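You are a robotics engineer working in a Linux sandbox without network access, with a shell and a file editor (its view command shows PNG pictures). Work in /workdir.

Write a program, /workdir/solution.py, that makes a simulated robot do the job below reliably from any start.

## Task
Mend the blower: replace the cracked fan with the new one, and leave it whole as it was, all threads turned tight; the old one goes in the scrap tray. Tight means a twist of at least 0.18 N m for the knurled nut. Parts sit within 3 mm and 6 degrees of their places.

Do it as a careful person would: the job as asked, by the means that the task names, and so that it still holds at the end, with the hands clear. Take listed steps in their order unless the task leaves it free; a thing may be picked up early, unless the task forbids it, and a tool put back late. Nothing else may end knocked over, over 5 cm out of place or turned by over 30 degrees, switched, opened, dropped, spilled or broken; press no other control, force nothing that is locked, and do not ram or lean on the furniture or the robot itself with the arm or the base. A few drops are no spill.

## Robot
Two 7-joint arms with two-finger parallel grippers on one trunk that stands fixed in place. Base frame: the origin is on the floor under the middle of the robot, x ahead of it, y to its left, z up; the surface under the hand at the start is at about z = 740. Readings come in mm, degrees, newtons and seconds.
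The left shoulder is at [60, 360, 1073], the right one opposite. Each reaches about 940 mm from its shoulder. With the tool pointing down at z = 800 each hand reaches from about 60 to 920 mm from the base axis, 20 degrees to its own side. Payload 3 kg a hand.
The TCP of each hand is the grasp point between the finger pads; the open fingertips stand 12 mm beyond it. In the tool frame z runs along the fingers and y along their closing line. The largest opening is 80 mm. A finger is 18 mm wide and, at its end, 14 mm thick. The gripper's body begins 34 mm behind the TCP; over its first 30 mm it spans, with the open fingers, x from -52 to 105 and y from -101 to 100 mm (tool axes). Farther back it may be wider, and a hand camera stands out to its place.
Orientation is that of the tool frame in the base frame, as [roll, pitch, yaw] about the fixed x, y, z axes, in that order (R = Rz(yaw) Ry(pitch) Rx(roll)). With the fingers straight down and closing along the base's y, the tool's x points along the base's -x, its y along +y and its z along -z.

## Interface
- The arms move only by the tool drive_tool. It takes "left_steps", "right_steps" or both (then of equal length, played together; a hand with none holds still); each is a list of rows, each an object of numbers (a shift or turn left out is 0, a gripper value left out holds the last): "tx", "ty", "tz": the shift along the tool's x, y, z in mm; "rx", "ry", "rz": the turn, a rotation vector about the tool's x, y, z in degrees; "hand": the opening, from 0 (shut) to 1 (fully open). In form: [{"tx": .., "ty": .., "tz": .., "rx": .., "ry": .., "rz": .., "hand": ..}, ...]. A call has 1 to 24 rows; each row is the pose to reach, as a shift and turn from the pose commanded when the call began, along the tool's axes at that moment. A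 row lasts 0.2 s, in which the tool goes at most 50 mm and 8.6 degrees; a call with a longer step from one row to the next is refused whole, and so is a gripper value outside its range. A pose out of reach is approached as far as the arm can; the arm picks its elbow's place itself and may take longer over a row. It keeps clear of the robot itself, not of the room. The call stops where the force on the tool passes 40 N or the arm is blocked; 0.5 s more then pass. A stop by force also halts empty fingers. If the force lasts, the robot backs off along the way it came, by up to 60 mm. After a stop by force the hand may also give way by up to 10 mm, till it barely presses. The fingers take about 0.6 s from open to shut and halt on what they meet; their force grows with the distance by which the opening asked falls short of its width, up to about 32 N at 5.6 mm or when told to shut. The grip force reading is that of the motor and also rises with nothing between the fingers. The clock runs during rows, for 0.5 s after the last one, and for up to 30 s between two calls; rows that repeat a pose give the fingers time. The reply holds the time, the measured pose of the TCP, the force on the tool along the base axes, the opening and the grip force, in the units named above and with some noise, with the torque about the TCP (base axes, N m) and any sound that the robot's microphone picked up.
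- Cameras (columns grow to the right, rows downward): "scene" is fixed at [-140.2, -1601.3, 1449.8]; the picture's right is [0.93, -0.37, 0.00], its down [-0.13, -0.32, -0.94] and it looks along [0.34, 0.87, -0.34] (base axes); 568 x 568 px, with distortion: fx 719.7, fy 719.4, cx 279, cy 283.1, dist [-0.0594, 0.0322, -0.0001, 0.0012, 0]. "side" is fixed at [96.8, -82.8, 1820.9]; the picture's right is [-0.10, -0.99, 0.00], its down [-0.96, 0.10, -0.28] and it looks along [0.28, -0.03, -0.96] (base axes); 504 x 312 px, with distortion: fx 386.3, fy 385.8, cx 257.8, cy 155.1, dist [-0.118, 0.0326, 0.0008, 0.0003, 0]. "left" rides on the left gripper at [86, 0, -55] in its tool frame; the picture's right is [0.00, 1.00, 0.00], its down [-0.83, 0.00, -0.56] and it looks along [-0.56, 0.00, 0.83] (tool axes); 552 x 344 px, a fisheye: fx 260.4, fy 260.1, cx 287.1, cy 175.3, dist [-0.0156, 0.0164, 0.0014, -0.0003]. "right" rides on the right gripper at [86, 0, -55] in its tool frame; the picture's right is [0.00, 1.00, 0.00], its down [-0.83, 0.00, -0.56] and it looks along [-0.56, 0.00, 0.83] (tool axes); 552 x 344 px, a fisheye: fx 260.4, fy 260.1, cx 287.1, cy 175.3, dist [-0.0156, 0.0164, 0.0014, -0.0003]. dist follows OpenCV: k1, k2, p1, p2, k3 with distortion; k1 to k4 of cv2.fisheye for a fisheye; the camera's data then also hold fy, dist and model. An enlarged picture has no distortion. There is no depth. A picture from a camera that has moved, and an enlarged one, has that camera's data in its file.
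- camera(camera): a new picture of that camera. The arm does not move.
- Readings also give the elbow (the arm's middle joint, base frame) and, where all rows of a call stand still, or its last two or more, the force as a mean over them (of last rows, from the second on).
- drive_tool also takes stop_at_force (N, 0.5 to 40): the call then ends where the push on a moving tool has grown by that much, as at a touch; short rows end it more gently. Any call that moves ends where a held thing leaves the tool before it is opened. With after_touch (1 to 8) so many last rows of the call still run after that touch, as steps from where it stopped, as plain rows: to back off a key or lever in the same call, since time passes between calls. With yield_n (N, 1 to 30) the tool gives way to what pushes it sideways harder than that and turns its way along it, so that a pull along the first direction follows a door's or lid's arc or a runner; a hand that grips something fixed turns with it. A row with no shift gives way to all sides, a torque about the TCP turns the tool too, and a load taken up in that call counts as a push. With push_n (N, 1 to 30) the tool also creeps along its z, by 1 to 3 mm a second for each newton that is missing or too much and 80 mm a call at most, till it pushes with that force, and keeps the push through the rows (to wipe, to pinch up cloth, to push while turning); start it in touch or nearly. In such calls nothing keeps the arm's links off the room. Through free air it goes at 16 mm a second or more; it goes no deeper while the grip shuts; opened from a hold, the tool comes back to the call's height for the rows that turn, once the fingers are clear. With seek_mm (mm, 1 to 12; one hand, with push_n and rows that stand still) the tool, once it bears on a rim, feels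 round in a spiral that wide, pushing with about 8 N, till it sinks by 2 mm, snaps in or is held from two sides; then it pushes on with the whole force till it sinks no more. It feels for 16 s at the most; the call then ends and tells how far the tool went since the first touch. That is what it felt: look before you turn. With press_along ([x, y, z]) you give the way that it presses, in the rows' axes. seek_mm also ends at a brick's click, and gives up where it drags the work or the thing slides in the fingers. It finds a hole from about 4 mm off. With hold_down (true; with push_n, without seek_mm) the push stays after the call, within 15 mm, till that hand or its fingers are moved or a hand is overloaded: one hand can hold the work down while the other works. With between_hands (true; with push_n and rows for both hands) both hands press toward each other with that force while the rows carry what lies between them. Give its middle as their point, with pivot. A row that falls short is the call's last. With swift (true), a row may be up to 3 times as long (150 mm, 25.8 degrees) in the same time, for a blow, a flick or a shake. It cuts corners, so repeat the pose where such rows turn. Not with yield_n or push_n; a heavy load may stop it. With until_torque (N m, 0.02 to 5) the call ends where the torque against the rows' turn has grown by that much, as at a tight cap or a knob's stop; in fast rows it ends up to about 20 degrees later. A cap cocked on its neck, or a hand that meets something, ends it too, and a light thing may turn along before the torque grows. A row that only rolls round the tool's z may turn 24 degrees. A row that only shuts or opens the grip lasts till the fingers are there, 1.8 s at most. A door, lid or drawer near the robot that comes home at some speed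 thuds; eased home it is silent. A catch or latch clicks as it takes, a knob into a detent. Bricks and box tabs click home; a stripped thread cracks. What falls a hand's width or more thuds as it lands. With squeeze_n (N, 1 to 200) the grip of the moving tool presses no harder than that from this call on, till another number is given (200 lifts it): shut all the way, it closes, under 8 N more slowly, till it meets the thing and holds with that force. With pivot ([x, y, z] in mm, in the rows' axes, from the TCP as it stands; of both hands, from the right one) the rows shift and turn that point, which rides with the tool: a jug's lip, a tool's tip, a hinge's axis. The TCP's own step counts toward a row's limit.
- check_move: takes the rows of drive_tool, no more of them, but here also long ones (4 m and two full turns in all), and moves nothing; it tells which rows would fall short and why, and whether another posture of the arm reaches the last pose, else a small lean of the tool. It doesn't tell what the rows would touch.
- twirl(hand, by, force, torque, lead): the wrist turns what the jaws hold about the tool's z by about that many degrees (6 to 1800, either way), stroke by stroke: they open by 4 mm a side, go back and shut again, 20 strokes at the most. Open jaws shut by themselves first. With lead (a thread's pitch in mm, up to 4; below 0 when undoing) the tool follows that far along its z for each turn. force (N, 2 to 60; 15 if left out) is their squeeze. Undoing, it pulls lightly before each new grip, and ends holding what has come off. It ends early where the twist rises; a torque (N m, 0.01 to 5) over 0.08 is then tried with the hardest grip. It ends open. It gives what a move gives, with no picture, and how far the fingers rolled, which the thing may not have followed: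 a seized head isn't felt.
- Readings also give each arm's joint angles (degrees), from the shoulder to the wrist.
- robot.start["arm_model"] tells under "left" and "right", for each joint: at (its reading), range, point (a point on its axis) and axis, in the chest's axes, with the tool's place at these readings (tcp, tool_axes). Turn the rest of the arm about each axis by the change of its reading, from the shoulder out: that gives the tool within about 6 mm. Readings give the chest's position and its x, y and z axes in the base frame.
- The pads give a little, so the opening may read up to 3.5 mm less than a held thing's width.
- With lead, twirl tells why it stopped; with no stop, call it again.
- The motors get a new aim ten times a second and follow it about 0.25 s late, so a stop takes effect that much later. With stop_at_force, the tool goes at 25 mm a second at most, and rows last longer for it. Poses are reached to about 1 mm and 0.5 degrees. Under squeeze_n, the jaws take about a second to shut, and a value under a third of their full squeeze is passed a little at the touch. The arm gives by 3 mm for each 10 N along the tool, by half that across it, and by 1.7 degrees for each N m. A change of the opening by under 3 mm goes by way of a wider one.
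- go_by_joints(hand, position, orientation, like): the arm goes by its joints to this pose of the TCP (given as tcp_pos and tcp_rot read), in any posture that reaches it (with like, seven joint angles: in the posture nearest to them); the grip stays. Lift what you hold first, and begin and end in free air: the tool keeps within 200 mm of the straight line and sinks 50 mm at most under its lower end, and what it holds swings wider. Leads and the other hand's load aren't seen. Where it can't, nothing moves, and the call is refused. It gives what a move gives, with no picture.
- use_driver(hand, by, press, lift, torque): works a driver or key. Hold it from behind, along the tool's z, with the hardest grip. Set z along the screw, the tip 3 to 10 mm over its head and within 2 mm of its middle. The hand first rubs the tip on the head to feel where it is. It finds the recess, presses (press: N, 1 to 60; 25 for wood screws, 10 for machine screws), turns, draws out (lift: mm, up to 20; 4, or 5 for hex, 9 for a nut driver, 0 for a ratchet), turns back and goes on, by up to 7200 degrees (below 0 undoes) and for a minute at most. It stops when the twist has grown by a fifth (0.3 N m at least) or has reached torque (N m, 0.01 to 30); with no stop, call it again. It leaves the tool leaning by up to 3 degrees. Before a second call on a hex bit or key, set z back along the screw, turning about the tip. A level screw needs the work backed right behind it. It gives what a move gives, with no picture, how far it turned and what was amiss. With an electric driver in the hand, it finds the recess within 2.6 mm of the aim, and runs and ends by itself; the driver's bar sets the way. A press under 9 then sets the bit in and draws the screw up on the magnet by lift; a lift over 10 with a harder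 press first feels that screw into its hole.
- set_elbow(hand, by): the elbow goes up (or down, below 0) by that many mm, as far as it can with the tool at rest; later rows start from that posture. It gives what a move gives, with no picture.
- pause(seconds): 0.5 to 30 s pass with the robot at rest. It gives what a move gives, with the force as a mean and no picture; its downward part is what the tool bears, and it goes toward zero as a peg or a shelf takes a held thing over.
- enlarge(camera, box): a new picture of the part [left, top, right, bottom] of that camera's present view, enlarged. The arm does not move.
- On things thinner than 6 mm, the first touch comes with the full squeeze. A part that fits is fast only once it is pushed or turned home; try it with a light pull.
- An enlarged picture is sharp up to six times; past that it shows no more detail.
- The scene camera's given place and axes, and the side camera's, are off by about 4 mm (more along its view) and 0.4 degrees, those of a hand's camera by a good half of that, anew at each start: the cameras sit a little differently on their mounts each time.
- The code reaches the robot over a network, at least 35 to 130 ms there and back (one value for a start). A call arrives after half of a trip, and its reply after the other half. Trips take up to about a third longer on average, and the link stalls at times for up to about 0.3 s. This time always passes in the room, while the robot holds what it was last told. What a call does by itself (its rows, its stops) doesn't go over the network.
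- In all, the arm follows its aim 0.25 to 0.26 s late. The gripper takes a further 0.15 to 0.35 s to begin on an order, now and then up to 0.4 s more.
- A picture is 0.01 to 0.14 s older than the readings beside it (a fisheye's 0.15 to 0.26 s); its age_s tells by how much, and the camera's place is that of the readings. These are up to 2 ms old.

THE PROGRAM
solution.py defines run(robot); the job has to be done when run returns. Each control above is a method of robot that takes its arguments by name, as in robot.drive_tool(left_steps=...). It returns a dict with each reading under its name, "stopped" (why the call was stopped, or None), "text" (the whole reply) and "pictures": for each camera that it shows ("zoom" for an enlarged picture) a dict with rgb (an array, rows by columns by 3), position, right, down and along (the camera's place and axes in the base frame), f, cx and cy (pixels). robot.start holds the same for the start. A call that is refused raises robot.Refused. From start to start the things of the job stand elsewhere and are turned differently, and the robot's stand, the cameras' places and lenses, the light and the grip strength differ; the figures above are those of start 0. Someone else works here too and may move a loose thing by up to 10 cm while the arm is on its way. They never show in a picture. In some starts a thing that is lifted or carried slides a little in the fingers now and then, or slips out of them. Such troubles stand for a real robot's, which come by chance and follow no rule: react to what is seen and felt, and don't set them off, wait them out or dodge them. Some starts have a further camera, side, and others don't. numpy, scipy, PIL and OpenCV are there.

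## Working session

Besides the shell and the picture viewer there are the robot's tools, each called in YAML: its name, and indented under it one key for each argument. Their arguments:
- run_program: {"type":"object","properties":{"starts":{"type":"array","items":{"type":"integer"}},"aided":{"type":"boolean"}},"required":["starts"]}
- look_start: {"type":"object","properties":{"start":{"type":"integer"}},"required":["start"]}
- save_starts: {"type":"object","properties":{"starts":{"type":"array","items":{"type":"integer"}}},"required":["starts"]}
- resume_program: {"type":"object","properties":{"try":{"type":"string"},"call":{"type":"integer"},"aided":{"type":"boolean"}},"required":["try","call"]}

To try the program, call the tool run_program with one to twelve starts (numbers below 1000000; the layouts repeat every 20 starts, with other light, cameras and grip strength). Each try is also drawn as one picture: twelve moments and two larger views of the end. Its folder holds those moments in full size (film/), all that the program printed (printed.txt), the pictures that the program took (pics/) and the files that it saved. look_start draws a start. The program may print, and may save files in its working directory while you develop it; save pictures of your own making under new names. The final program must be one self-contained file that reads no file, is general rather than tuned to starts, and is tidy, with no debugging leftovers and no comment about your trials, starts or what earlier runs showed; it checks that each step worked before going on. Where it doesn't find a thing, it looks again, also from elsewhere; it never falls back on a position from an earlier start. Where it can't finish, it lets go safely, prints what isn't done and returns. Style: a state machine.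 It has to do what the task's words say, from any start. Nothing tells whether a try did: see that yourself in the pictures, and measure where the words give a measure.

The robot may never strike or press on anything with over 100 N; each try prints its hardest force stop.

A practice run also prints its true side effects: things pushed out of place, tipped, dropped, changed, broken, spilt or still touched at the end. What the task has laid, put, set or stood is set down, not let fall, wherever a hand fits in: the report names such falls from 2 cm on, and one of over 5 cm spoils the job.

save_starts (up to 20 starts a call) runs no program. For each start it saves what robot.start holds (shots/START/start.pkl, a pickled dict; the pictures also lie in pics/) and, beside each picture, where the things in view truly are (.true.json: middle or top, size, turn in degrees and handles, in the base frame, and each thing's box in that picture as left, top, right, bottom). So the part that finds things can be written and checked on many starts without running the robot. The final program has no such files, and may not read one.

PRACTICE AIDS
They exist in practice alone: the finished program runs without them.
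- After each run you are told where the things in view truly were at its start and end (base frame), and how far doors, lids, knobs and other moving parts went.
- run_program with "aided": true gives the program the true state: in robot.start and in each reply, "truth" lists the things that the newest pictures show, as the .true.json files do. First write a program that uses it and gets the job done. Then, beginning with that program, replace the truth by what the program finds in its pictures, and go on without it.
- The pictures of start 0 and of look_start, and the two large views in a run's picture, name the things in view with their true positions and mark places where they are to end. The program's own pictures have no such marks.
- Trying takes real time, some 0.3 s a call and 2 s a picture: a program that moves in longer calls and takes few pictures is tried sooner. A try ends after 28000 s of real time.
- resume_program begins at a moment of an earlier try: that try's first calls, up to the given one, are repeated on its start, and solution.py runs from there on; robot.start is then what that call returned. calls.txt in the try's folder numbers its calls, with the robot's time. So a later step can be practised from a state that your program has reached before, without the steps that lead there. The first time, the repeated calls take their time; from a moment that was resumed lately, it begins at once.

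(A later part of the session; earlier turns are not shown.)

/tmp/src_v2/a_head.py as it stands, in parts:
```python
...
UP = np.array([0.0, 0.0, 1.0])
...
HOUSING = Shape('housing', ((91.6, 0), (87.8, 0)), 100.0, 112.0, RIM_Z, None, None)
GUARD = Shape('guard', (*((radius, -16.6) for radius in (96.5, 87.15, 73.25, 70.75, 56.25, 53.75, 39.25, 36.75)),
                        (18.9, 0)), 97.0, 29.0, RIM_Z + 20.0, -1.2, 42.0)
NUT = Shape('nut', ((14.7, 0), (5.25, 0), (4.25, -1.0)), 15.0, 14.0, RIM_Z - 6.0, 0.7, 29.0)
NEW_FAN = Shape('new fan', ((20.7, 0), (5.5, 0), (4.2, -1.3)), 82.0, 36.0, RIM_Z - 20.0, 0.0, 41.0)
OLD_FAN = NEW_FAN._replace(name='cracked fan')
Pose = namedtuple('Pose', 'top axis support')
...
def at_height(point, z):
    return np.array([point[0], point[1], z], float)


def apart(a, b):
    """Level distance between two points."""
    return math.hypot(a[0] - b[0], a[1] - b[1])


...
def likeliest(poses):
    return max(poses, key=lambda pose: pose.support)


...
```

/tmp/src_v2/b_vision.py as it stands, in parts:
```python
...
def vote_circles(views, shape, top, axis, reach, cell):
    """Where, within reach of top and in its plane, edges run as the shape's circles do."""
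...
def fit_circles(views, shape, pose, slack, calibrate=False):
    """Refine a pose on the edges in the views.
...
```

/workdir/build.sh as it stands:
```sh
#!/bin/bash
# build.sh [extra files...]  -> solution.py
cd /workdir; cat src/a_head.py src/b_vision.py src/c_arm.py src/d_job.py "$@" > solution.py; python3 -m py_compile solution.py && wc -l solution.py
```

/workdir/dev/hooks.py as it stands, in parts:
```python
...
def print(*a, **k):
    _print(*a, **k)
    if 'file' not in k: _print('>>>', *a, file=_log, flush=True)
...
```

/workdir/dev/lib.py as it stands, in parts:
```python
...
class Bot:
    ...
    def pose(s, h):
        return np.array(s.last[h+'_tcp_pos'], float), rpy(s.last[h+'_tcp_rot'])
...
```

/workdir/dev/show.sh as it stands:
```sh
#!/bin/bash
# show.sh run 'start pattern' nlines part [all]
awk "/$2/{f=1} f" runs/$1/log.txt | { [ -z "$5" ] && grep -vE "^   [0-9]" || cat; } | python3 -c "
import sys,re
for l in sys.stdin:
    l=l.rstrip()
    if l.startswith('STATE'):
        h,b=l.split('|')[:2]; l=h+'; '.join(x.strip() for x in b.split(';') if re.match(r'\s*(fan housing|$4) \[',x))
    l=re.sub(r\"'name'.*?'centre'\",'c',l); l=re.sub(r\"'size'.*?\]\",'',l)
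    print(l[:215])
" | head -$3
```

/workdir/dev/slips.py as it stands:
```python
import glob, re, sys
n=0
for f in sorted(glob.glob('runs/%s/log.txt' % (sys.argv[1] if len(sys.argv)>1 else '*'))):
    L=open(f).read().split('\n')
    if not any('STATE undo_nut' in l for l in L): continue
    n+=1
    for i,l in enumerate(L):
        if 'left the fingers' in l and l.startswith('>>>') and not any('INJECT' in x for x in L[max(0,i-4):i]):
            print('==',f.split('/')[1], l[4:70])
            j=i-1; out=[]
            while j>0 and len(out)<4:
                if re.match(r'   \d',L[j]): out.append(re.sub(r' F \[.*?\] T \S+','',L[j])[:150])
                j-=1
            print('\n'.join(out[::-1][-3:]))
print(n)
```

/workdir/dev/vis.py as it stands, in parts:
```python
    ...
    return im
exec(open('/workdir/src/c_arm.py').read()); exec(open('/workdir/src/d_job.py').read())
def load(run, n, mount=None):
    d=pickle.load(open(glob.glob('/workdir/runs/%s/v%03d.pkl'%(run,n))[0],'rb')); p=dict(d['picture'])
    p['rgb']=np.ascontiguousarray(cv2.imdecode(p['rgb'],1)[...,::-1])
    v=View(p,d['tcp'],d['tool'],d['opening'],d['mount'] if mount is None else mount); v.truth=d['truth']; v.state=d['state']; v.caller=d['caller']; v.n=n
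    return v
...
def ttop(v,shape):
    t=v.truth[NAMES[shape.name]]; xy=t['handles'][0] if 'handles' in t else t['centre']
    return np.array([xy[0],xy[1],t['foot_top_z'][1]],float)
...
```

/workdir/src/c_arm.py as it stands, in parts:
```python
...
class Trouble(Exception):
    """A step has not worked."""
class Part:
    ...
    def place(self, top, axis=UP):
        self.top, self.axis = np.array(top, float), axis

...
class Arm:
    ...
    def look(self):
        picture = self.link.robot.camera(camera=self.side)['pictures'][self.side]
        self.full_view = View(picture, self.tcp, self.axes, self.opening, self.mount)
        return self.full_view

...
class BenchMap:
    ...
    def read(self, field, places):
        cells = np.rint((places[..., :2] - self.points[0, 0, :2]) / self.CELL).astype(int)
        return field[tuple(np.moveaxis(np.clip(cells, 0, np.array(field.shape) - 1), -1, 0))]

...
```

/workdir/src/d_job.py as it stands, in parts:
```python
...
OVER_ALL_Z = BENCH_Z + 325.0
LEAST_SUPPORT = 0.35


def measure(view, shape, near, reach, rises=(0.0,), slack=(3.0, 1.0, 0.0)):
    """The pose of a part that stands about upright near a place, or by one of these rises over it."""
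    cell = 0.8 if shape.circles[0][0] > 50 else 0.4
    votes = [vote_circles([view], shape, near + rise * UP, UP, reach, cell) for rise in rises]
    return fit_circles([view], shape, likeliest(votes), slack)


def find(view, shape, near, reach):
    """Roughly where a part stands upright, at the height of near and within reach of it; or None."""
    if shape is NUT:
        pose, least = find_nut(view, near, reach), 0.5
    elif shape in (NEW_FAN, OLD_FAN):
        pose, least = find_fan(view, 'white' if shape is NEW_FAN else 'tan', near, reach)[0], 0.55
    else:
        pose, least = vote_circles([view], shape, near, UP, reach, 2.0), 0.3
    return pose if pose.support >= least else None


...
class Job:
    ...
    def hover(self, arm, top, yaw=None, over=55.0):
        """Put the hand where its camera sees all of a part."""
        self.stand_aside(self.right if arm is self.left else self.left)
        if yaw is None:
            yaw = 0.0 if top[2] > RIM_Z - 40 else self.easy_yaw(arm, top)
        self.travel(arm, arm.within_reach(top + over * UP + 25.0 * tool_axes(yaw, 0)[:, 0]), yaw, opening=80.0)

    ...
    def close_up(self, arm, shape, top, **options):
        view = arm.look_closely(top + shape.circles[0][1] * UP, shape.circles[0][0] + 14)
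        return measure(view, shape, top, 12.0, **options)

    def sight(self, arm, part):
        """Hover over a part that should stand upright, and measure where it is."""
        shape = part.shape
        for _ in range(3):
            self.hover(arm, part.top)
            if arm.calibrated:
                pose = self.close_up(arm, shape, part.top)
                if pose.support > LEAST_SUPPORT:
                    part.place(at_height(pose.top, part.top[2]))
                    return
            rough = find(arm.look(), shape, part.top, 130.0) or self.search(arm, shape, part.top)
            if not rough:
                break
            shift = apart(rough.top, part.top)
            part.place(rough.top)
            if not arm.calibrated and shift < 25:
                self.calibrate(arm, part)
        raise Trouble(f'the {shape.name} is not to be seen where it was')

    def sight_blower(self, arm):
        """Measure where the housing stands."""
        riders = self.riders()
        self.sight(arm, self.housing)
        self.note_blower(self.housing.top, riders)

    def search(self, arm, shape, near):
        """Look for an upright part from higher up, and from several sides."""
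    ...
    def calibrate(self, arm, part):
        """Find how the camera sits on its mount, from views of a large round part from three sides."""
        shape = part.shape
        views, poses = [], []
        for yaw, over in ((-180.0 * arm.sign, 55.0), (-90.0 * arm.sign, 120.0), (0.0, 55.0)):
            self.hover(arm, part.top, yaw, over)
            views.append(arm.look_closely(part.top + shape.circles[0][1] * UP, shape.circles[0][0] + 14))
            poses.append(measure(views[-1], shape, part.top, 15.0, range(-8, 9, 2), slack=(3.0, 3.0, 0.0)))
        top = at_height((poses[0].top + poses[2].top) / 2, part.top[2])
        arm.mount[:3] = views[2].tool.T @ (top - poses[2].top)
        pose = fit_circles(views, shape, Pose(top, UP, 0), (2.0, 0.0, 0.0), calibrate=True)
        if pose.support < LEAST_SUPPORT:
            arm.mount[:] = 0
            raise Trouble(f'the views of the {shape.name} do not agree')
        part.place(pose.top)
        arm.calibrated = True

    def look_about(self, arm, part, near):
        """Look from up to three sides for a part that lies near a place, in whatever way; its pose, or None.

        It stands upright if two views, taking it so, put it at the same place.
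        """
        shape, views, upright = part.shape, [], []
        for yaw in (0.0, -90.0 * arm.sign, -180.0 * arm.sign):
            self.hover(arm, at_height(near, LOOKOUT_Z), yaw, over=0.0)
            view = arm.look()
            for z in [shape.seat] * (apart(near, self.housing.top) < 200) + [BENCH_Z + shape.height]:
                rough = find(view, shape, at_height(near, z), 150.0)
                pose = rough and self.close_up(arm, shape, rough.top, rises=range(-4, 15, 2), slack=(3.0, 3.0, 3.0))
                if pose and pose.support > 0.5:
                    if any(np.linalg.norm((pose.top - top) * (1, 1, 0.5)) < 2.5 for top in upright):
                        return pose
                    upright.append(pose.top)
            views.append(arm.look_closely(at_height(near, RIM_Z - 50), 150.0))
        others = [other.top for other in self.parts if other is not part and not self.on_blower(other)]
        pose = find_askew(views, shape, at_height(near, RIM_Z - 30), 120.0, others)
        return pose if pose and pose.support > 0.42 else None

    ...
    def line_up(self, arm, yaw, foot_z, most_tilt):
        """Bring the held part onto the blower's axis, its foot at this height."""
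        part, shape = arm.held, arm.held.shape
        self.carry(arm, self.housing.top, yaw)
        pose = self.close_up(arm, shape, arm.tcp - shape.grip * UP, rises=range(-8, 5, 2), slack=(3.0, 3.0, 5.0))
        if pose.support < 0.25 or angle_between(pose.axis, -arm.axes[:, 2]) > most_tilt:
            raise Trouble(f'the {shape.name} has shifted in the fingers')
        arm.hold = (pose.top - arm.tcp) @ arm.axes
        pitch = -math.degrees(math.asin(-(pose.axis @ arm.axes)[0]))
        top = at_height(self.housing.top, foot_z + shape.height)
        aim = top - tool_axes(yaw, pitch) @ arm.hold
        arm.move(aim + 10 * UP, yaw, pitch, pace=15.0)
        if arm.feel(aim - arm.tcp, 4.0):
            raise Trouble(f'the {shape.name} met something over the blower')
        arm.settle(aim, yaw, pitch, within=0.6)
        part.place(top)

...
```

```bash
cd /workdir; python3 - <<'E'
p='src/d_job.py'; s=open(p).read()
old=s[s.index("def measure("):s.index("def find(view")]
new='''def measure(view, shape, near, reach, rises=(0.0,), slack=(3.0, 1.0, 0.0)):
    """The pose of a part that stands about upright near a place, or by one of these rises over it."""
    cell = 0.8 if shape.circles[0][0] > 50 else 0.4
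    votes = [vote_circles([view], shape, near + rise * UP, UP, reach, cell) for rise in rises]
    top, axis, _ = fit_circles([view], shape, likeliest(votes), slack)
    return Pose(top, axis, vote_circles([view], shape, top, axis, cell, cell).support)


'''
s=s.replace(old,new)
s=s.replace("LEAST_SUPPORT = 0.35","LEAST_SUPPORT = 0.4")
s=s.replace("if pose.support < 0.25 or angle_between","if pose.support < LEAST_SUPPORT or angle_between")
s=s.replace("if pose and pose.support > 0.5:\n                    if any","if pose and pose.support > 0.62:\n                    if any")
s=s.replace("""calibrate=True)
        if pose.support < LEAST_SUPPORT:""","""calibrate=True)
        if pose.support < 0.35:""")
open(p,'w').write(s)
E
cat > dev/sup3.py <<'E'
import sys, glob, pickle, collections
sys.path.insert(0,'dev')
from vis import *
SH={s.name:s for s in (HOUSING,GUARD,NUT,NEW_FAN,OLD_FAN)}
O=pickle.load(open('/tmp/sup1.pkl','rb'))
rng=np.random.default_rng(0); R=collections.defaultdict(list)
for run,n,name,state,op,err,tilt,sup,votes,dz in O:
    if 20<dz<100 and np.hypot(*err[:2])<3.5 and tilt<4 and abs(err[2])<6 and len(R[name])<50 and rng.random()<0.6:
        v=load(run,n); s=SH[name]; a=rng.uniform(0,7); d=rng.uniform(13,26)
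        t=ttop(v,s); p=measure(v,s,t+d*np.array([math.cos(a),math.sin(a),0]),12.0)
        R[name].append((d,apart(p.top,t),p.support))
for k,a in R.items():
    a=np.array(a); b=a[a[:,1]>3]; print(k,len(b),np.percentile(b[:,2],(50,90,100)), b[b[:,2].argsort()[-3:]].round(2).tolist())
E
python3 dev/sup3.py
```

```text
guard 39 [0.29 0.34 0.57] [[16.01, 4.94, 0.35], [15.15, 3.31, 0.47], [17.18, 4.01, 0.57]]
housing 43 [0.28 0.47 0.52] [[15.59, 3.08, 0.5], [14.4, 3.78, 0.5], [16.33, 5.21, 0.52]]
nut 32 [0.16 0.41 0.45] [[15.94, 10.47, 0.43], [15.9, 8.2, 0.44], [18.76, 8.9, 0.45]]
cracked fan 36 [0.15 0.21 0.46] [[19.92, 16.52, 0.21], [25.89, 30.11, 0.23], [16.75, 3.62, 0.46]]
new fan 28 [0.12 0.19 0.21] [[22.96, 24.07, 0.19], [16.94, 15.85, 0.19], [16.02, 16.68, 0.21]]
```

```bash
cd /workdir; dev/show.sh 022_start101 'INJECT scrap' 60 'cracked fan' 2>/dev/null | grep -vE "FIND|MEASURE" | head -6;  dev/show.sh 022_start104 'INJECT bring' 200 'fan' all 2>/dev/null | grep -vE "FIND|MEASURE" | grep -A7 -E "ASKEW" | head -30; dev/show.sh 022_start112 'left the fingers' 30 'knurled nut' 2>/dev/null | head -12
```

```text
INJECT scrap_old_fan 8
>>> Could not lay the cracked fan in the scrap tray: the cracked fan has left the fingers.
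STATE recover 231.7 fan housing [442.  59. 852.] -56.0 0; cracked fan [396.  31. 873.] -48.0 33
  ASKEW [27, 31, 35] cracked fan [392.2  29.6 815.9] tilt 32 az -165 sup 0.76 {c: [400.0, 27.0, 800.0], , 'yaw': -48.0, 'tilt': 33, 'foot_top_z': [726.0, 873.0], 'handles': [[396.0, 31.0, 810.0]]} 378s
STATE put_straight 242.5 fan housing [442.  59. 852.] -56.0 0; cracked fan [396.  31. 873.] -48.0 33
>>> Could not lay the cracked fan in the scrap tray: there is no room for the hand.
  ASKEW [37, 39, 41] new fan [463.1 104.1 816.8] tilt 32 az 175 sup 0.70 {c: [470.0, 100.0, 800.0], , 'yaw': -74.0, 'tilt': 34, 'foot_top_z': [728.0, 872.0], 'handles': [[467.0, 105.0, 811.0]]} 272s
STATE put_straight 346.9 fan housing [518. 112. 852.] -67.0 0; fan [467. 105. 872.] -74.0 34
>>> Could not bring the new fan to the shaft: there is no room for the hand.
STATE recover 346.9 fan housing [518. 112. 852.] -67.0 0; fan [467. 105. 872.] -74.0 34
   378.0 l drive n1  [539.8, 118.4, 985.7] [179.8, 0.1, 0.0] F [0.4, 0.2, 0.2] T -0.03 w 79.7 0.0
   379.4 l drive n4  [540.2, 118.5, 1065.1] [179.8, 0.1, 0.1] F [0.1, -0.1, 0.4] T 0.0 w 79.7 0.1
   381.6 l drive n8  [539.2, 118.8, 1064.9] [179.9, -0.2, -179.8] F [0.4, 0.1, 0.1] T 0.01 w 79.7 0.1
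   383.2 l drive n5  [438.4, 103.7, 1064.0] [179.9, -0.1, -179.9] F [-0.2, -0.3, 0.0] T -0.03 w 79.7 0.1
--
  ASKEW [43, 45, 47] new fan [463.3 103.8 817. ] tilt 34 az -180 sup 0.72 {c: [470.0, 100.0, 800.0], , 'yaw': -74.0, 'tilt': 34, 'foot_top_z': [728.0, 872.0], 'handles': [[467.0, 105.0, 811.0]]} 170s
STATE put_straight 390.4 fan housing [518. 112. 852.] -67.0 0; fan [467. 105. 872.] -74.0 34
   422.9 l drive n8  [488.6, 103.7, 985.4] [179.9, 0.1, -179.2] F [-0.2, -1.0, 0.3] T -0.01 w 79.7 0.1
   423.7 l drive n1  [463.2, 105.7, 985.2] [179.9, 0.2, 179.4] F [0.2, 0.5, 0.0] T 0.03 w 79.7 0.0
   425.3 l drive n5  [461.2, 102.3, 865.9] [-179.8, -0.3, 179.9] F [0.1, 0.3, -0.3] T -0.01 w 58.8 0.0
   428.2 l drive n13 {'stop_at_force': 6.0} [465.4, 104.2, 830.3] [-179.7, -0.4, 180.0] F [1.7, 1.2, 1.0] T 0.14 w 58.8 0.2 stopped in row 12 (left hand): the force on the tool changed by as much as was asked; the c
>>> Could not bring the new fan to the shaft: the fingers met something over the new fan.
STATE recover 428.2 fan housing [518. 112. 852.] -67.0 0; fan [467. 105. 872.] -74.0 34
--
  ASKEW [49, 51, 53] new fan [463.5 104.  817.2] tilt 35 az 175 sup 0.72 {c: [470.0, 100.0, 800.0], , 'yaw': -74.0, 'tilt': 34, 'foot_top_z': [728.0, 872.0], 'handles': [[467.0, 105.0, 811.0]]} 116s
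STATE put_straight 437.3 fan housing [518. 112. 852.] -67.0 0; fan [467. 105. 872.] -74.0 34
   469.8 l drive n8  [488.1, 104.2, 984.3] [179.9, 0.0, -179.3] F [0.1, 0.7, 0.5] T 0.0 w 79.8 0.1
   470.5 l drive n1  [463.6, 104.1, 984.5] [179.9, 0.1, 179.9] F [-0.4, -0.8, 0.1] T 0.01 w 79.8 0.1
   472.1 l drive n5  [463.1, 102.9, 867.7] [179.9, -0.1, 179.9] F [-0.5, -0.3, 0.2] T -0.03 w 58.9 0.0
   474.8 l drive n13 {'stop_at_force': 6.0} [462.7, 104.4, 835.2] [179.9, -0.1, 179.9] F [-0.5, 0.0, 0.5] T 0.0 w 58.9 0.0 stopped in row 11 (left hand): the force on the tool changed by as much as was asked; the co
>>> Could not bring the new fan to the shaft: the fingers met something over the new fan.
STATE give_up 474.8 fan housing [518. 112. 852.] -67.0 0; fan [467. 105. 872.] -74.0 34
>>> Could not lay the nut aside: the nut has left the fingers.
STATE recover 191.3 fan housing [448. -37. 852.] -89.0 0; knurled nut [ 438. -109.  819.] 172.0 19
  FIND v15 nut none
  FIND v15 nut none
  FIND v17 nut none
  FIND v17 nut none
  FIND v19 nut [ 454.6 -114.   846. ] sup 0.51 err [16.6 -5.  27. ] tilt 19 yaw 172.0
  MEASURE v20 nut [ 461.8 -119.1  852.6] axis [-1.5 -6.2] sup 0.50 intool [ -8.4 -37.1 132. ] err [ 23.8 -10.1  33.6] tilt 19 yaw 172.0
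  FIND v19 nut [408.1 -94.5 754. ] sup 0.88 err [-29.9  14.5 -65. ] tilt 19 yaw 172.0
  MEASURE v21 nut [ 414.2 -102.   768.5] axis [-3.3 -2.5] sup 0.60 intool [-56.  -54.5 216. ] err [-23.8   7.  -50.5] tilt 19 yaw 172.0
  ASKEW [16, 18, 22] nut [415.9 -72.3 895. ] tilt 5 az -90 sup 0.32 {c: [438.0, -109.0, 806.0], , 'yaw': 172.0, 'tilt': 19, 'foot_top_z': [793.0, 819.0]} 337s
  FIND v23 nut [454.6 -99.  754. ] sup 0.53 err [ 16.6  10.  -65. ] tilt 19 yaw 172.0
```

```bash
cd /workdir; python3 - <<'E'
p='src/d_job.py'; s=open(p).read()
old=s[s.index("    def sight(self"):s.index("    def sight_blower(")]
new='''    def sight(self, arm, part):
        """Hover over a part that should stand upright, and measure where it is."""
        shape = part.shape
        for _ in range(5):
            self.hover(arm, part.top)
            pose = self.close_up(arm, shape, part.top) if arm.calibrated else None
            measured = pose and pose.support > LEAST_SUPPORT
            if not measured:
                pose = find(arm.look(), shape, part.top, 130.0) or self.search(arm, shape, part.top)
            if not pose:
                break
            shift = apart(pose.top, part.top)
            part.place(at_height(pose.top, part.top[2]))
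            if measured and shift < 7:
                return
            if not arm.calibrated and shift < 25:
                self.calibrate(arm, part)
        raise Trouble(f'the {shape.name} is not to be seen where it was')

'''
s=s.replace(old,new)
s=s.replace("LEAST_SUPPORT = 0.4","LEAST_SUPPORT = 0.45")
s=s.replace("if pose.support < LEAST_SUPPORT or angle_between","if pose.support < 0.38 or angle_between")
open(p,'w').write(s)
E
./build.sh dev/hooks.py
```

```text
1241 solution.py
```

run_program:
  starts: [113,114,115,116,117,118,119,120,121,124,128,132]
  aided: true

```text
start 113: the program ran to its end; ended at 464 s after 251 calls; force stops 0; side effects: none; picture: runs/023_start113/film.png
truly, at the start (base frame, mm): fan housing middle [547.0, -16.0, 796.0], turned -77.0 degrees; fan middle [504.0, 293.0, 758.0], turned -116.0 degrees; knurled nut middle [547.0, -16.0, 839.0], turned -77.0 degrees; fan guard middle [547.0, -16.0, 858.0], turned -77.0 degrees; cracked fan middle [543.0, -19.0, 814.0], turned -77.0 degrees; scrap top [490.0, -367.0, 744.0], turned -68.0 degrees; scrap tray middle [490.0, -367.0, 755.0], turned -68.0 degrees; leaflet middle [831.0, -10.0, 873.0], turned -96.0 degrees
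truly, at the end (base frame, mm): fan housing middle [548.0, -11.0, 796.0], turned -76.0 degrees; fan middle [546.0, -6.0, 814.0], turned 162.0 degrees; knurled nut middle [548.0, -11.0, 839.0], turned 26.0 degrees; fan guard middle [548.0, -11.0, 858.0], turned -77.0 degrees; cracked fan middle [486.0, -369.0, 762.0], turned -76.0 degrees; scrap top [490.0, -367.0, 744.0], turned -68.0 degrees; scrap tray middle [490.0, -367.0, 755.0], turned -68.0 degrees
The blower is mended.

start 114: the program ran to its end; ended at 478 s after 272 calls; force stops 0; side effects: none; picture: runs/023_start114/film.png
truly, at the start (base frame, mm): fan housing middle [494.0, 74.0, 796.0], turned -48.0 degrees; fan middle [589.0, 406.0, 758.0], turned -71.0 degrees; knurled nut middle [494.0, 74.0, 839.0], turned -48.0 degrees; fan guard middle [494.0, 74.0, 858.0], turned -48.0 degrees; cracked fan middle [492.0, 69.0, 814.0], turned -48.0 degrees; scrap top [651.0, -246.0, 744.0], turned -88.0 degrees; scrap tray middle [651.0, -246.0, 755.0], turned -88.0 degrees; leaflet middle [865.0, 172.0, 873.0], turned -88.0 degrees
truly, at the end (base frame, mm): fan housing middle [494.0, 71.0, 796.0], turned -48.0 degrees; fan middle [492.0, 67.0, 814.0], turned -50.0 degrees; knurled nut middle [494.0, 71.0, 839.0], turned -55.0 degrees; fan guard middle [494.0, 71.0, 858.0], turned -55.0 degrees; cracked fan middle [652.0, -252.0, 762.0], turned -46.0 degrees; scrap top [651.0, -246.0, 744.0], turned -88.0 degrees
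Could not bring the new fan to the shaft: the new fan has left the fingers.
The blower is mended.

start 115: the program ran to its end; ended at 584 s after 307 calls; force stops 0; side effects: none; picture: runs/023_start115/film.png
truly, at the start (base frame, mm): fan housing middle [458.0, -130.0, 796.0], turned -122.0 degrees; fan middle [649.0, 138.0, 758.0], turned -147.0 degrees; knurled nut middle [458.0, -130.0, 839.0], turned -122.0 degrees; fan guard middle [458.0, -130.0, 858.0], turned -122.0 degrees; cracked fan middle [453.0, -130.0, 814.0], turned -122.0 degrees; scrap top [499.0, -477.0, 744.0], turned -105.0 degrees; scrap tray middle [499.0, -477.0, 755.0], turned -105.0 degrees; leaflet middle [793.0, -241.0, 873.0], turned -101.0 degrees
truly, at the end (base frame, mm): fan housing middle [459.0, -129.0, 796.0], turned -122.0 degrees; fan middle [454.0, -129.0, 814.0], turned -117.0 degrees; knurled nut middle [459.0, -129.0, 839.0], turned -106.0 degrees; fan guard middle [459.0, -129.0, 858.0], turned -122.0 degrees; cracked fan middle [493.0, -476.0, 762.0], turned -119.0 degrees; scrap top [499.0, -477.0, 744.0], turned -105.0 degrees; scrap tray middle [499.0, -477.0, 755.0], turned -105.0 degrees
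Could not start the nut on its thread: the thread does not catch.
The blower is mended.

start 116: the program ran to its end; ended at 450 s after 258 calls; force stops 0; side effects: none; picture: runs/023_start116/film.png
truly, at the start (base frame, mm): fan housing middle [440.0, 54.0, 796.0], turned -115.0 degrees; fan middle [630.0, 321.0, 758.0], turned -72.0 degrees; knurled nut middle [440.0, 54.0, 839.0], turned -115.0 degrees; fan guard middle [440.0, 54.0, 858.0], turned -115.0 degrees; cracked fan middle [435.0, 54.0, 814.0], turned -115.0 degrees; scrap top [462.0, -263.0, 744.0], turned -115.0 degrees; leaflet middle [760.0, -21.0, 873.0], turned -85.0 degrees; scrap tray middle [462.0, -263.0, 755.0], turned -115.0 degrees
truly, at the end (base frame, mm): fan housing middle [439.0, 52.0, 796.0], turned -113.0 degrees; fan middle [434.0, 52.0, 814.0], turned -112.0 degrees; knurled nut middle [439.0, 52.0, 839.0], turned -85.0 degrees; fan guard middle [439.0, 52.0, 858.0], turned -115.0 degrees; cracked fan middle [455.0, -264.0, 762.0], turned -113.0 degrees; scrap top [462.0, -263.0, 744.0], turned -115.0 degrees; scrap tray middle [462.0, -263.0, 755.0], turned -115.0 degrees
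The blower is mended.

start 117: the program ran to its end; ended at 446 s after 248 calls; force stops 0; side effects: none; picture: runs/023_start117/film.png
truly, at the start (base frame, mm): fan housing middle [462.0, -23.0, 796.0], turned -83.0 degrees; fan middle [677.0, 200.0, 758.0], turned -5.0 degrees; knurled nut middle [462.0, -23.0, 839.0], turned -83.0 degrees; fan guard middle [462.0, -23.0, 858.0], turned -83.0 degrees; cracked fan middle [457.0, -26.0, 814.0], turned -83.0 degrees; scrap top [486.0, -279.0, 744.0], turned -93.0 degrees; scrap tray middle [486.0, -279.0, 755.0], turned -93.0 degrees; leaflet middle [757.0, -237.0, 873.0], turned -98.0 degrees
truly, at the end (base frame, mm): fan housing middle [459.0, -22.0, 796.0], turned -81.0 degrees; fan middle [454.0, -25.0, 814.0], turned -83.0 degrees; knurled nut middle [459.0, -22.0, 839.0], turned 34.0 degrees; fan guard middle [459.0, -22.0, 858.0], turned -83.0 degrees; cracked fan middle [479.0, -282.0, 762.0], turned -81.0 degrees; scrap top [486.0, -279.0, 744.0], turned -93.0 degrees; scrap tray middle [486.0, -279.0, 755.0], turned -93.0 degrees
The blower is mended.

start 118: the program ran to its end; ended at 461 s after 260 calls; force stops 0; side effects: none; picture: runs/023_start118/film.png
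truly, at the start (base frame, mm): fan housing middle [510.0, -59.0, 796.0], turned -86.0 degrees; fan middle [528.0, 232.0, 758.0], turned 37.0 degrees; knurled nut middle [510.0, -59.0, 839.0], turned -86.0 degrees; fan guard middle [510.0, -59.0, 858.0], turned -86.0 degrees; cracked fan middle [506.0, -62.0, 814.0], turned -86.0 degrees; scrap top [433.0, -346.0, 744.0], turned -79.0 degrees; leaflet middle [779.0, -3.0, 873.0], turned -94.0 degrees; scrap tray middle [433.0, -346.0, 755.0], turned -79.0 degrees
truly, at the end (base frame, mm): fan housing middle [511.0, -59.0, 796.0], turned -86.0 degrees; fan middle [516.0, -61.0, 814.0], turned 35.0 degrees; knurled nut middle [511.0, -59.0, 839.0], turned 44.0 degrees; fan guard middle [511.0, -59.0, 858.0], turned -86.0 degrees; cracked fan middle [428.0, -351.0, 762.0], turned -85.0 degrees; scrap top [433.0, -346.0, 744.0], turned -79.0 degrees; scrap tray middle [433.0, -346.0, 755.0], turned -79.0 degrees
The blower is mended.

start 119: the program ran to its end; ended at 511 s after 292 calls; force stops 0; side effects: none; picture: runs/023_start119/film.png
truly, at the start (base frame, mm): fan housing middle [413.0, 65.0, 796.0], turned -51.0 degrees; fan middle [525.0, 387.0, 758.0], turned 39.0 degrees; knurled nut middle [413.0, 65.0, 839.0], turned -51.0 degrees; fan guard middle [413.0, 65.0, 858.0], turned -51.0 degrees; cracked fan middle [411.0, 60.0, 814.0], turned -51.0 degrees; scrap top [489.0, -292.0, 744.0], turned -97.0 degrees; leaflet middle [738.0, -109.0, 873.0], turned -86.0 degrees; scrap tray middle [489.0, -292.0, 755.0], turned -97.0 degrees
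truly, at the end (base frame, mm): fan housing middle [409.0, 67.0, 796.0], turned -51.0 degrees; fan middle [414.0, 68.0, 814.0], turned 65.0 degrees; knurled nut middle [409.0, 67.0, 839.0], turned 59.0 degrees; fan guard middle [409.0, 67.0, 858.0], turned -55.0 degrees; cracked fan middle [490.0, -299.0, 762.0], turned -49.0 degrees; scrap top [489.0, -292.0, 744.0], turned -97.0 degrees; scrap tray middle [489.0, -292.0, 755.0], turned -97.0 degrees
Could not bring the guard to the housing: the guard has left the fingers.
The blower is mended.

start 120: the program ran to its end; ended at 485 s after 266 calls; force stops 0; side effects: none; picture: runs/023_start120/film.png
truly, at the start (base frame, mm): fan housing middle [418.0, -18.0, 796.0], turned -91.0 degrees; fan middle [405.0, 229.0, 758.0], turned -69.0 degrees; knurled nut middle [418.0, -18.0, 839.0], turned -91.0 degrees; fan guard middle [418.0, -18.0, 858.0], turned -91.0 degrees; cracked fan middle [413.0, -20.0, 814.0], turned -91.0 degrees; scrap top [415.0, -377.0, 744.0], turned -110.0 degrees; leaflet middle [725.0, -114.0, 873.0], turned -78.0 degrees; scrap tray middle [415.0, -377.0, 755.0], turned -110.0 degrees
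truly, at the end (base frame, mm): fan housing middle [415.0, -16.0, 796.0], turned -89.0 degrees; fan middle [410.0, -18.0, 814.0], turned -93.0 degrees; knurled nut middle [415.0, -16.0, 839.0], turned 152.0 degrees; fan guard middle [415.0, -16.0, 858.0], turned -91.0 degrees; cracked fan middle [413.0, -376.0, 762.0], turned -89.0 degrees; scrap top [415.0, -377.0, 744.0], turned -110.0 degrees; scrap tray middle [415.0, -377.0, 755.0], turned -110.0 degrees
The blower is mended.

start 121: the program ran to its end; ended at 302 s after 144 calls; force stops 0; side effects: none; picture: runs/023_start121/film.png
truly, at the start (base frame, mm): fan housing middle [445.0, 58.0, 796.0], turned -61.0 degrees; fan middle [509.0, 408.0, 758.0], turned 29.0 degrees; knurled nut middle [445.0, 58.0, 839.0], turned -61.0 degrees; fan guard middle [445.0, 58.0, 858.0], turned -61.0 degrees; cracked fan middle [442.0, 54.0, 814.0], turned -61.0 degrees; scrap top [466.0, -334.0, 744.0], turned -119.0 degrees; leaflet middle [797.0, -60.0, 873.0], turned -96.0 degrees; scrap tray middle [466.0, -334.0, 755.0], turned -119.0 degrees
truly, at the end (base frame, mm): fan housing middle [444.0, 58.0, 796.0], turned -59.0 degrees; fan middle [509.0, 408.0, 758.0], turned 29.0 degrees; knurled nut middle [400.0, -11.0, 753.0], turned 46.0 degrees; fan guard middle [733.0, 339.0, 754.0], turned -57.0 degrees; cracked fan middle [441.0, 53.0, 814.0], turned -59.0 degrees; scrap top [466.0, -334.0, 744.0], turned -119.0 degrees; scrap tray middle [466.0, -334.0, 755.0], turned -119.0 degrees
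Could not lay the nut aside: the nut has left the fingers.
Could not lay the nut aside: there is no room for the hand.
Could not lay the nut aside: there is no room for the hand.
Could not lay the nut aside: there is no room for the hand.
Not done: lay the nut aside; take the cracked fan out; lay the cracked fan in the scrap tray; pick up the new fan; bring the new fan to the shaft; slide the new fan home; pick up the nut; bring the nut to the shaft; start the nut on its thread; run the nut down; tighten the nut; pick up the guard; bring the guard to the housing; press the guard on.

start 124: the program ran to its end; ended at 443 s after 248 calls; force stops 0; side effects: none; picture: runs/023_start124/film.png
truly, at the start (base frame, mm): fan housing middle [520.0, 113.0, 796.0], turned -67.0 degrees; fan middle [438.0, 379.0, 758.0], turned -21.0 degrees; knurled nut middle [520.0, 113.0, 839.0], turned -67.0 degrees; fan guard middle [520.0, 113.0, 858.0], turned -67.0 degrees; cracked fan middle [516.0, 109.0, 814.0], turned -67.0 degrees; scrap top [443.0, -267.0, 744.0], turned -105.0 degrees; scrap tray middle [443.0, -267.0, 755.0], turned -105.0 degrees; leaflet middle [790.0, -59.0, 873.0], turned -89.0 degrees
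truly, at the end (base frame, mm): fan housing middle [520.0, 114.0, 796.0], turned -67.0 degrees; fan middle [516.0, 110.0, 814.0], turned -68.0 degrees; knurled nut middle [520.0, 114.0, 839.0], turned 15.0 degrees; fan guard middle [520.0, 114.0, 858.0], turned -67.0 degrees; cracked fan middle [439.0, -271.0, 762.0], turned -68.0 degrees; scrap top [443.0, -267.0, 744.0], turned -105.0 degrees; scrap tray middle [443.0, -267.0, 755.0], turned -105.0 degrees
The blower is mended.

start 128: the program ran to its end; ended at 463 s after 255 calls; force stops 0; side effects: none; picture: runs/023_start128/film.png
truly, at the start (base frame, mm): fan housing middle [544.0, 31.0, 796.0], turned -93.0 degrees; fan middle [685.0, 448.0, 758.0], turned -124.0 degrees; knurled nut middle [544.0, 31.0, 839.0], turned -93.0 degrees; fan guard middle [544.0, 31.0, 858.0], turned -93.0 degrees; cracked fan middle [539.0, 29.0, 814.0], turned -93.0 degrees; scrap top [621.0, -260.0, 744.0], turned -82.0 degrees; scrap tray middle [621.0, -260.0, 755.0], turned -82.0 degrees
truly, at the end (base frame, mm): fan housing middle [543.0, 29.0, 796.0], turned -92.0 degrees; fan middle [544.0, 34.0, 814.0], turned 149.0 degrees; knurled nut middle [543.0, 29.0, 839.0], turned 16.0 degrees; fan guard middle [543.0, 29.0, 858.0], turned -100.0 degrees; cracked fan middle [614.0, -264.0, 762.0], turned -98.0 degrees; scrap top [621.0, -260.0, 744.0], turned -82.0 degrees; scrap tray middle [621.0, -260.0, 755.0], turned -82.0 degrees
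The blower is mended.

start 132: the program ran to its end; ended at 494 s after 275 calls; force stops 0; side effects: none; picture: runs/023_start132/film.png
truly, at the start (base frame, mm): fan housing middle [448.0, -40.0, 796.0], turned -90.0 degrees; fan middle [602.0, 271.0, 758.0], turned -109.0 degrees; knurled nut middle [448.0, -40.0, 839.0], turned -90.0 degrees; fan guard middle [448.0, -40.0, 858.0], turned -90.0 degrees; cracked fan middle [443.0, -42.0, 814.0], turned -90.0 degrees; scrap top [412.0, -332.0, 744.0], turned -92.0 degrees; scrap tray middle [412.0, -332.0, 755.0], turned -92.0 degrees; leaflet middle [706.0, -96.0, 873.0], turned -95.0 degrees
truly, at the end (base frame, mm): fan housing middle [445.0, -39.0, 796.0], turned -90.0 degrees; fan middle [440.0, -42.0, 814.0], turned -90.0 degrees; knurled nut middle [445.0, -39.0, 839.0], turned 10.0 degrees; fan guard middle [445.0, -39.0, 858.0], turned -89.0 degrees; cracked fan middle [408.0, -337.0, 762.0], turned -88.0 degrees; scrap top [412.0, -332.0, 744.0], turned -92.0 degrees; scrap tray middle [412.0, -332.0, 755.0], turned -92.0 degrees
The blower is mended.
```

```bash
cd /workdir; python3 dev/slips.py '023*' | cut -c1-170; for r in 023_start121 022_start112 017_start81; do echo $r; grep -B3 -A4 -m1 "STATE park_nut" runs/$r/log.txt | cut -c1-170; done
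```

```text
== 023_start114 Could not bring the new fan to the shaft: the new fan has left the
   224.2 l drive n1  [592.8, 410.8, 775.6] [-179.7, 0.0, -179.9] w 59.0 0.1 
   225.9 l drive n1  [592.9, 411.2, 775.7] [-180.0, -0.2, -179.9] w 39.7 40.2 
   228.2 l drive n8  [593.6, 410.1, 906.7] [-180.0, 0.1, -179.9] w 0.0 31.4 stopped in row 8 (left hand): the held thing left the tool; the commanded 
== 023_start119 Could not bring the guard to the housing: the guard has left the f
   450.6 l drive n1  [742.9, 335.5, 767.6] [-180.0, -0.1, 180.0] w 59.7 0.0 
   452.1 l drive n1  [742.9, 335.5, 767.5] [-180.0, -0.1, 180.0] w 41.5 39.0 
   455.1 l drive n8  [743.8, 335.7, 898.5] [179.9, -0.1, 180.0] w 0.0 26.8 heard: thud | stopped in row 8 (left hand): the held thing left the tool; t
== 023_start121 Could not lay the nut aside: the nut has left the fingers.
   167.9 r drive n4 {'stop_at_force': 10.0} [444.9, 57.4, 877.3] [-180.0, 0.0, 57.5] w 28.4 36.4 
   171.7 r drive n16  [443.9, 58.3, 877.5] [-180.0, -0.2, -179.7] w 28.4 37.2 
   173.8 r drive n12  [369.2, -89.4, 879.4] [179.6, 0.1, 179.9] w 0.2 20.8 stopped in row 8 (right hand): the held thing left the tool; the commanded 
12
023_start121
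   161.0 r drive n1  [444.5, 57.5, 853.4] [-179.9, -0.2, 127.7] F [-0.2, -0.6, 0.6] T 0.02 w 28.4 37.0 
   164.2 r drive n13 {'until_torque': 0.15} [443.5, 57.0, 854.2] [-180.0, 0.0, 57.5] F [-2.7, -2.8, 0.3] T 0.01 w 28.4 37.2 
   166.2 r drive n7 {'stop_at_force': 7.0} [444.4, 57.7, 861.0] [-180.0, 0.1, 57.5] F [0.3, 0.6, -0.1] T 0.0 w 28.4 36.9 
STATE park_nut 166.2 | fan housing [444.  58. 852.] -59.0 0; fan [505. 411. 776.] 29.0 0; knurled nut [445.  59. 861.] 95.0 0; fan guard [733. 339. 769.] -57.0 0; cracked
   167.9 r drive n4 {'stop_at_force': 10.0} [444.9, 57.4, 877.3] [-180.0, 0.0, 57.5] F [0.0, 1.0, -0.8] T 0.0 w 28.4 36.4 
   171.7 r drive n16  [443.9, 58.3, 877.5] [-180.0, -0.2, -179.7] F [0.0, -0.3, -0.6] T 0.02 w 28.4 37.2 
   173.8 r drive n12  [369.2, -89.4, 879.4] [179.6, 0.1, 179.9] F [-0.8, -1.3, -0.3] T 0.0 w 0.2 20.8 stopped in row 8 (right hand): the held thing left the tool; the com
>>> Could not lay the nut aside: the nut has left the fingers.
022_start112
   177.9 r drive n1  [447.9, -37.4, 853.8] [-179.8, 0.1, 120.4] F [-1.8, -0.4, 0.3] T 0.03 w 28.2 39.7 
   181.1 r drive n13 {'until_torque': 0.15} [447.7, -37.4, 854.4] [179.7, 0.1, 49.8] F [-0.5, -1.3, 0.0] T -0.03 w 28.2 39.8 
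   183.1 r drive n7 {'stop_at_force': 7.0} [448.0, -37.2, 860.4] [179.7, 0.0, 49.7] F [0.3, -0.2, -0.9] T 0.03 w 28.2 39.6 
STATE park_nut 183.1 | fan housing [448. -37. 852.] -89.0 0; fan [607. 271. 776.] -109.0 0; knurled nut [448. -37. 860.] 51.0 0; fan guard [378. 198. 769.] -89.0 0; crack
   184.8 r drive n4 {'stop_at_force': 10.0} [448.1, -37.1, 877.7] [179.7, 0.1, 49.6] F [0.5, -0.6, -0.3] T 0.02 w 28.2 40.3 
   188.7 r drive n16  [447.4, -37.0, 878.9] [-179.7, 0.2, -179.3] F [0.7, 0.5, -1.2] T -0.02 w 28.2 40.5 
   191.3 r drive n21  [444.4, -236.0, 876.8] [179.6, -0.1, 179.9] F [0.5, -2.1, 0.5] T 0.02 w 0.3 22.4 stopped in row 11 (right hand): the held thing left the tool; the c
>>> Could not lay the nut aside: the nut has left the fingers.
017_start81
   231.7 r drive n1  [443.3, 56.3, 853.6] [179.9, 0.2, 127.9] F [-1.0, -1.6, -0.3] T 0.02 w 27.9 36.6 
   234.9 r drive n13  [443.5, 55.9, 854.2] [179.9, 0.1, 57.2] F [-0.7, -0.4, 0.5] T 0.0 w 27.9 36.8 
   236.8 r drive n6 {'stop_at_force': 4.0} [443.4, 56.6, 859.1] [179.8, 0.0, 57.0] F [0.2, -0.8, -1.1] T -0.04 w 27.9 37.1 
STATE park_nut 236.8 | fan housing [443.  57. 852.] -59.0 0; fan [505. 411. 776.] 29.0 0; knurled nut [444.  57. 858.] 94.0 0; fan guard [738. 350. 769.] -106.0 0; cracke
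   238.5 r drive n4 {'stop_at_force': 10.0} [443.6, 56.4, 876.8] [179.8, 0.0, 57.0] F [-0.1, 0.1, -1.0] T 0.0 w 27.9 37.1 
   240.1 r drive n16  [443.8, 57.1, 877.7] [179.9, 0.0, 4.4] F [-0.8, 0.8, 0.5] T -0.01 w 0.1 20.8 stopped in row 5 (right hand): the held thing left the tool; the comman
>>> Could not lay the nut aside: the nut has left the fingers.
STATE recover 240.1 | fan housing [443.  57. 852.] -59.0 0; fan [505. 411. 776.] 29.0 0; knurled nut [443.  57. 853.] 93.0 0; fan guard [738. 350. 769.] -106.0 0; cracked
```

```bash
cd /workdir; dev/show.sh 023_start115 'STATE bring_nut' 50 'knurled nut' all 2>/dev/null | cut -c1-190
```

```text
STATE bring_nut 287.6 fan housing [ 459. -129.  852.] -121.0 0; knurled nut [ 341. -645.  754.] -180.0 0
   289.8 r drive n8  [344.1, -646.7, 878.0] [179.9, 0.1, -179.9] F [-0.5, -0.2, -0.4] T 0.0 w 28.1 44.1
   292.5 r drive n10  [344.9, -646.1, 878.0] [179.8, 0.4, -35.9] F [-0.6, 0.2, -0.8] T 0.0 w 28.1 44.4
   297.7 r drive n23  [454.1, -126.7, 878.1] [179.9, -0.2, 40.5] F [0.3, 0.0, -0.8] T 0.01 w 28.1 44.2
  MEASURE v27 nut [ 456.2 -126.3  877. ] axis [-0.6  0.3] sup 0.84 intool [1.9 1.1 1.1] err [-0.8 -1.3 -1. ] tilt 1 yaw 41.0
   298.9 r drive n1  [458.1, -128.9, 871.6] [179.9, -0.1, 40.0] F [-0.4, -0.1, -1.6] T -0.02 w 28.1 44.2
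   300.4 r drive n4 {'stop_at_force': 4.0} [458.0, -130.1, 863.1] [179.9, -0.1, 40.0] F [-0.6, -0.8, -2.0] T 0.0 w 28.1 44.1
   301.2 r drive n1  [457.7, -128.8, 862.2] [-179.9, 0.4, 40.0] F [-0.3, -0.6, -0.9] T 0.02 w 28.1 44.0
STATE start_nut 301.2 fan housing [ 459. -129.  852.] -121.0 0; knurled nut [ 460. -127.  862.] 40.0 0
   302.7 r drive n7 {'stop_at_force': 4.0} [458.0, -129.0, 857.6] [-179.9, 0.4, 40.0] F [-0.1, 0.7, -0.2] T -0.03 w 28.1 44.2 stopped in row 4 (right hand): the force on the tool changed by 
   306.8 r drive n13 {'push_n': 4.0, 'until_torque': 0.15} [458.9, -129.2, 857.7] [180.0, 0.0, 110.0] F [1.6, 0.6, 2.9] T 0.01 w 28.1 44.3
   308.8 r drive n7 {'stop_at_force': 4.0} [457.3, -128.4, 862.4] [-179.9, 0.0, 110.2] F [1.1, -0.4, -0.6] T 0.0 w 28.1 44.1
   312.2 r drive n13  [458.2, -128.2, 863.1] [-179.9, 0.0, 39.8] F [-0.9, 0.1, -0.6] T 0.03 w 28.1 44.3
   313.7 r drive n7 {'stop_at_force': 4.0} [458.1, -128.3, 857.7] [-179.9, 0.0, 39.8] F [-0.5, -1.2, -0.6] T 0.01 w 28.1 44.2 stopped in row 5 (right hand): the force on the tool changed by 
   317.9 r drive n13 {'push_n': 4.0, 'until_torque': 0.15} [459.2, -129.9, 857.2] [-179.7, 0.2, 110.0] F [0.5, -4.2, 4.9] T 0.02 w 28.1 43.5
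   319.9 r drive n7 {'stop_at_force': 4.0} [458.3, -128.2, 861.8] [-179.6, 0.0, 110.4] F [0.5, -0.3, -0.2] T -0.01 w 28.1 43.5
   323.1 r drive n13  [458.5, -128.5, 861.3] [179.9, 0.2, 39.3] F [-0.3, -0.1, -0.7] T -0.02 w 28.1 44.1
   324.4 r drive n7 {'stop_at_force': 4.0} [458.5, -128.3, 857.7] [179.9, 0.2, 39.8] F [-0.4, -0.7, -0.6] T 0.04 w 28.1 43.9 stopped in row 4 (right hand): the force on the tool changed by a
   328.6 r drive n13 {'push_n': 4.0, 'until_torque': 0.15} [459.2, -128.1, 857.8] [-179.8, 0.3, 109.9] F [1.0, -0.7, 3.4] T -0.04 w 28.1 43.9
   330.6 r drive n7 {'stop_at_force': 4.0} [458.3, -128.6, 862.3] [-179.8, 0.2, 110.3] F [0.8, -0.4, -0.7] T 0.01 w 28.1 44.5
   334.1 r drive n13  [458.6, -128.5, 862.3] [-179.9, 0.2, 39.8] F [-0.6, -0.6, -0.4] T 0.01 w 28.1 44.1
>>> Could not start the nut on its thread: the thread does not catch.
STATE recover 334.1 fan housing [ 459. -129.  852.] -121.0 0; knurled nut [ 461. -126.  862.] 40.0 0
   336.1 r drive n7 {'stop_at_force': 4.0} [458.7, -127.3, 868.3] [-179.9, 0.2, 40.2] F [0.3, 0.2, 0.0] T 0.0 w 28.1 44.0
   337.4 r drive n2 {'stop_at_force': 10.0} [459.4, -128.4, 877.7] [-179.9, 0.2, 40.2] F [0.4, 0.2, -1.9] T 0.01 w 28.1 44.2
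   341.0 r drive n15  [458.6, -128.7, 877.7] [180.0, -0.2, -179.8] F [-0.1, 1.4, -0.3] T 0.03 w 28.1 43.5
   346.2 r drive n23  [337.9, -644.1, 878.2] [-180.0, -0.2, 179.7] F [0.2, -0.8, -1.0] T -0.02 w 28.1 44.0
   348.2 r drive n7  [339.5, -644.5, 774.7] [-179.9, 0.3, 179.8] F [-0.5, -0.6, -0.9] T -0.01 w 28.1 43.9
   351.3 r drive n16 {'stop_at_force': 3.0} [339.9, -645.3, 754.7] [-179.9, 0.3, 179.8] F [-0.1, 0.1, 1.0] T -0.01 w 28.1 44.2 stopped in row 12 (right hand): the force on the tool changed b
   352.5 r drive n1  [339.9, -645.3, 754.7] [-179.9, 0.3, 179.8] F [0.2, 0.9, 0.1] T 0.02 w 47.0 0.0
   353.7 r drive n3  [340.5, -644.7, 784.9] [179.8, -0.2, 179.8] F [-0.3, 0.6, -0.6] T -0.02 w 47.0 0.0
   355.9 r drive n8  [338.9, -643.7, 985.3] [-179.7, -0.1, 179.8] F [0.5, -0.4, -0.2] T 0.02 w 47.0 0.0
   357.2 r drive n1  [314.7, -644.3, 984.5] [179.9, 0.2, 179.8] F [0.0, 1.0, 0.7] T 0.01 w 79.9 0.0
  FIND v28 nut none
   359.0 r drive n4  [315.5, -645.3, 984.1] [-179.7, 0.0, -89.5] F [-0.9, 0.7, 0.2] T -0.02 w 79.9 0.1
   360.2 r drive n3  [339.0, -669.6, 986.2] [179.8, -0.1, -90.6] F [-0.8, 0.1, -0.2] T -0.01 w 79.9 0.1
  FIND v30 nut none
   361.7 r drive n3  [339.4, -670.0, 985.1] [179.9, 0.3, -37.5] F [0.1, 0.0, 0.1] T -0.02 w 79.9 0.1
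   363.9 r drive n8  [364.9, -645.3, 985.6] [-179.9, 0.0, -0.3] F [0.3, -0.8, 0.1] T 0.02 w 79.9 0.0
  FIND v32 nut [ 335.5 -645.   754. ] sup 0.76 err [-1.5  0.   0. ] tilt 0 yaw 180.0
  MEASURE v33 nut [ 335.8 -645.6  751.3] axis [-0.2 -0.1] sup 0.97 intool [-29.1   0.9 234.3] err [-1.2 -0.6 -2.7] tilt 0 yaw 180.0
  ASKEW [29, 31, 34] nut [ 337.7 -645.7  754.7] tilt 0 az 46 sup 0.97 {c: [337.0, -645.0, 747.0], , 'yaw': 180.0, 'tilt': 0, 'foot_top_z': [740.0, 754.0]} 61s
STATE pick_nut 363.9 fan housing [ 459. -129.  852.] -121.0 0; knurled nut [ 337. -645.  754.] 180.0 0
   396.8 r drive n8  [365.4, -645.6, 985.1] [180.0, 0.2, 179.7] F [-0.4, -0.3, -0.3] T 0.0 w 79.9 0.1
   401.2 r drive n19  [432.5, -127.2, 907.9] [179.9, 0.1, -179.9] F [0.1, 0.3, -0.5] T 0.01 w 79.9 0.1
  MEASURE v35 housing [ 459.7 -128.6  852.4] axis [0. 0.] sup 0.74 intool [-27.1  -1.5  55.6] err [0.7 0.4 0.4] tilt 0 yaw -121.0
   406.0 r drive n19  [314.3, -646.3, 911.3] [-179.9, -0.2, -179.7] F [0.6, 0.5, -0.2] T -0.01 w 79.9 0.0
   407.6 r drive n5  [312.1, -646.1, 809.8] [-180.0, 0.1, 180.0] F [0.0, -0.4, 0.1] T 0.01 w 79.9 0.0
  MEASURE v36 nut [ 339.  -644.9  753.5] axis [0. 0.] sup 0.86 intool [-26.8   1.2  56.3] err [ 2.   0.1 -0.5] tilt 0 yaw 180.0
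   409.1 r drive n3  [339.9, -646.3, 774.1] [179.9, -0.1, 179.9] F [0.0, -0.2, 0.8] T 0.01 w 47.0 0.0
```

```bash
cd /workdir; ls runs/023_start121/film runs/023_start121/pics | head -50; grep -n "ASKEW\|MEASURE v[12][0-9] nut\|FIND v[12][0-9] nut" runs/023_start121/log.txt | cut -c1-220 | head
```

```text
runs/023_start121/film:
00_0s.png
01_19s.png
02_31s.png
03_51s.png
04_71s.png
05_82s.png
06_103s.png
07_116s.png
08_138s.png
09_166s.png
10_214s.png
11_302s.png

runs/023_start121/pics:
000_left.json
000_left.png
000_right.json
000_right.png
000_scene.json
000_scene.png
000_side.json
000_side.png
005_left.json
005_left.png
006_right.json
006_right.png
010_left.json
010_left.png
014_zoom.json
014_zoom.png
018_zoom.json
018_zoom.png
021_zoom.json
021_zoom.png
024_zoom.json
024_zoom.png
039_zoom.json
039_zoom.png
044_right.json
044_right.png
048_zoom.json
048_zoom.png
051_zoom.json
051_zoom.png
055_zoom.json
055_zoom.png
058_zoom.json
058_zoom.png
059_right.json
112:  FIND v15 nut none
113:  FIND v15 nut none
116:  FIND v17 nut none
117:  FIND v17 nut none
120:  FIND v19 nut none
121:  FIND v19 nut [397.8  -9.  754. ] sup 0.88 err [-2.2  2.  -6. ] tilt 180 yaw 46.0
122:  MEASURE v20 nut [398.4 -10.7 756.4] axis [ 0.7 -0.6] sup 0.83 intool [-30.9  -7.4 229.2] err [-1.6  0.3 -3.6] tilt 180 yaw 46.0
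123:  ASKEW [16, 18, 21] nut [399.9 -10.6 758.9] tilt 8 az 161 sup 0.46 {'name': 'knurled nut', 'centre': [400.0, -11.0, 753.0], 'size': [30.0, 29.0, 14.0], 'yaw': 46.0, 'tilt': 180, 'foot_top_z': [746.0, 760.0]} 65s
130:  FIND v22 nut none
131:  FIND v22 nut none
```

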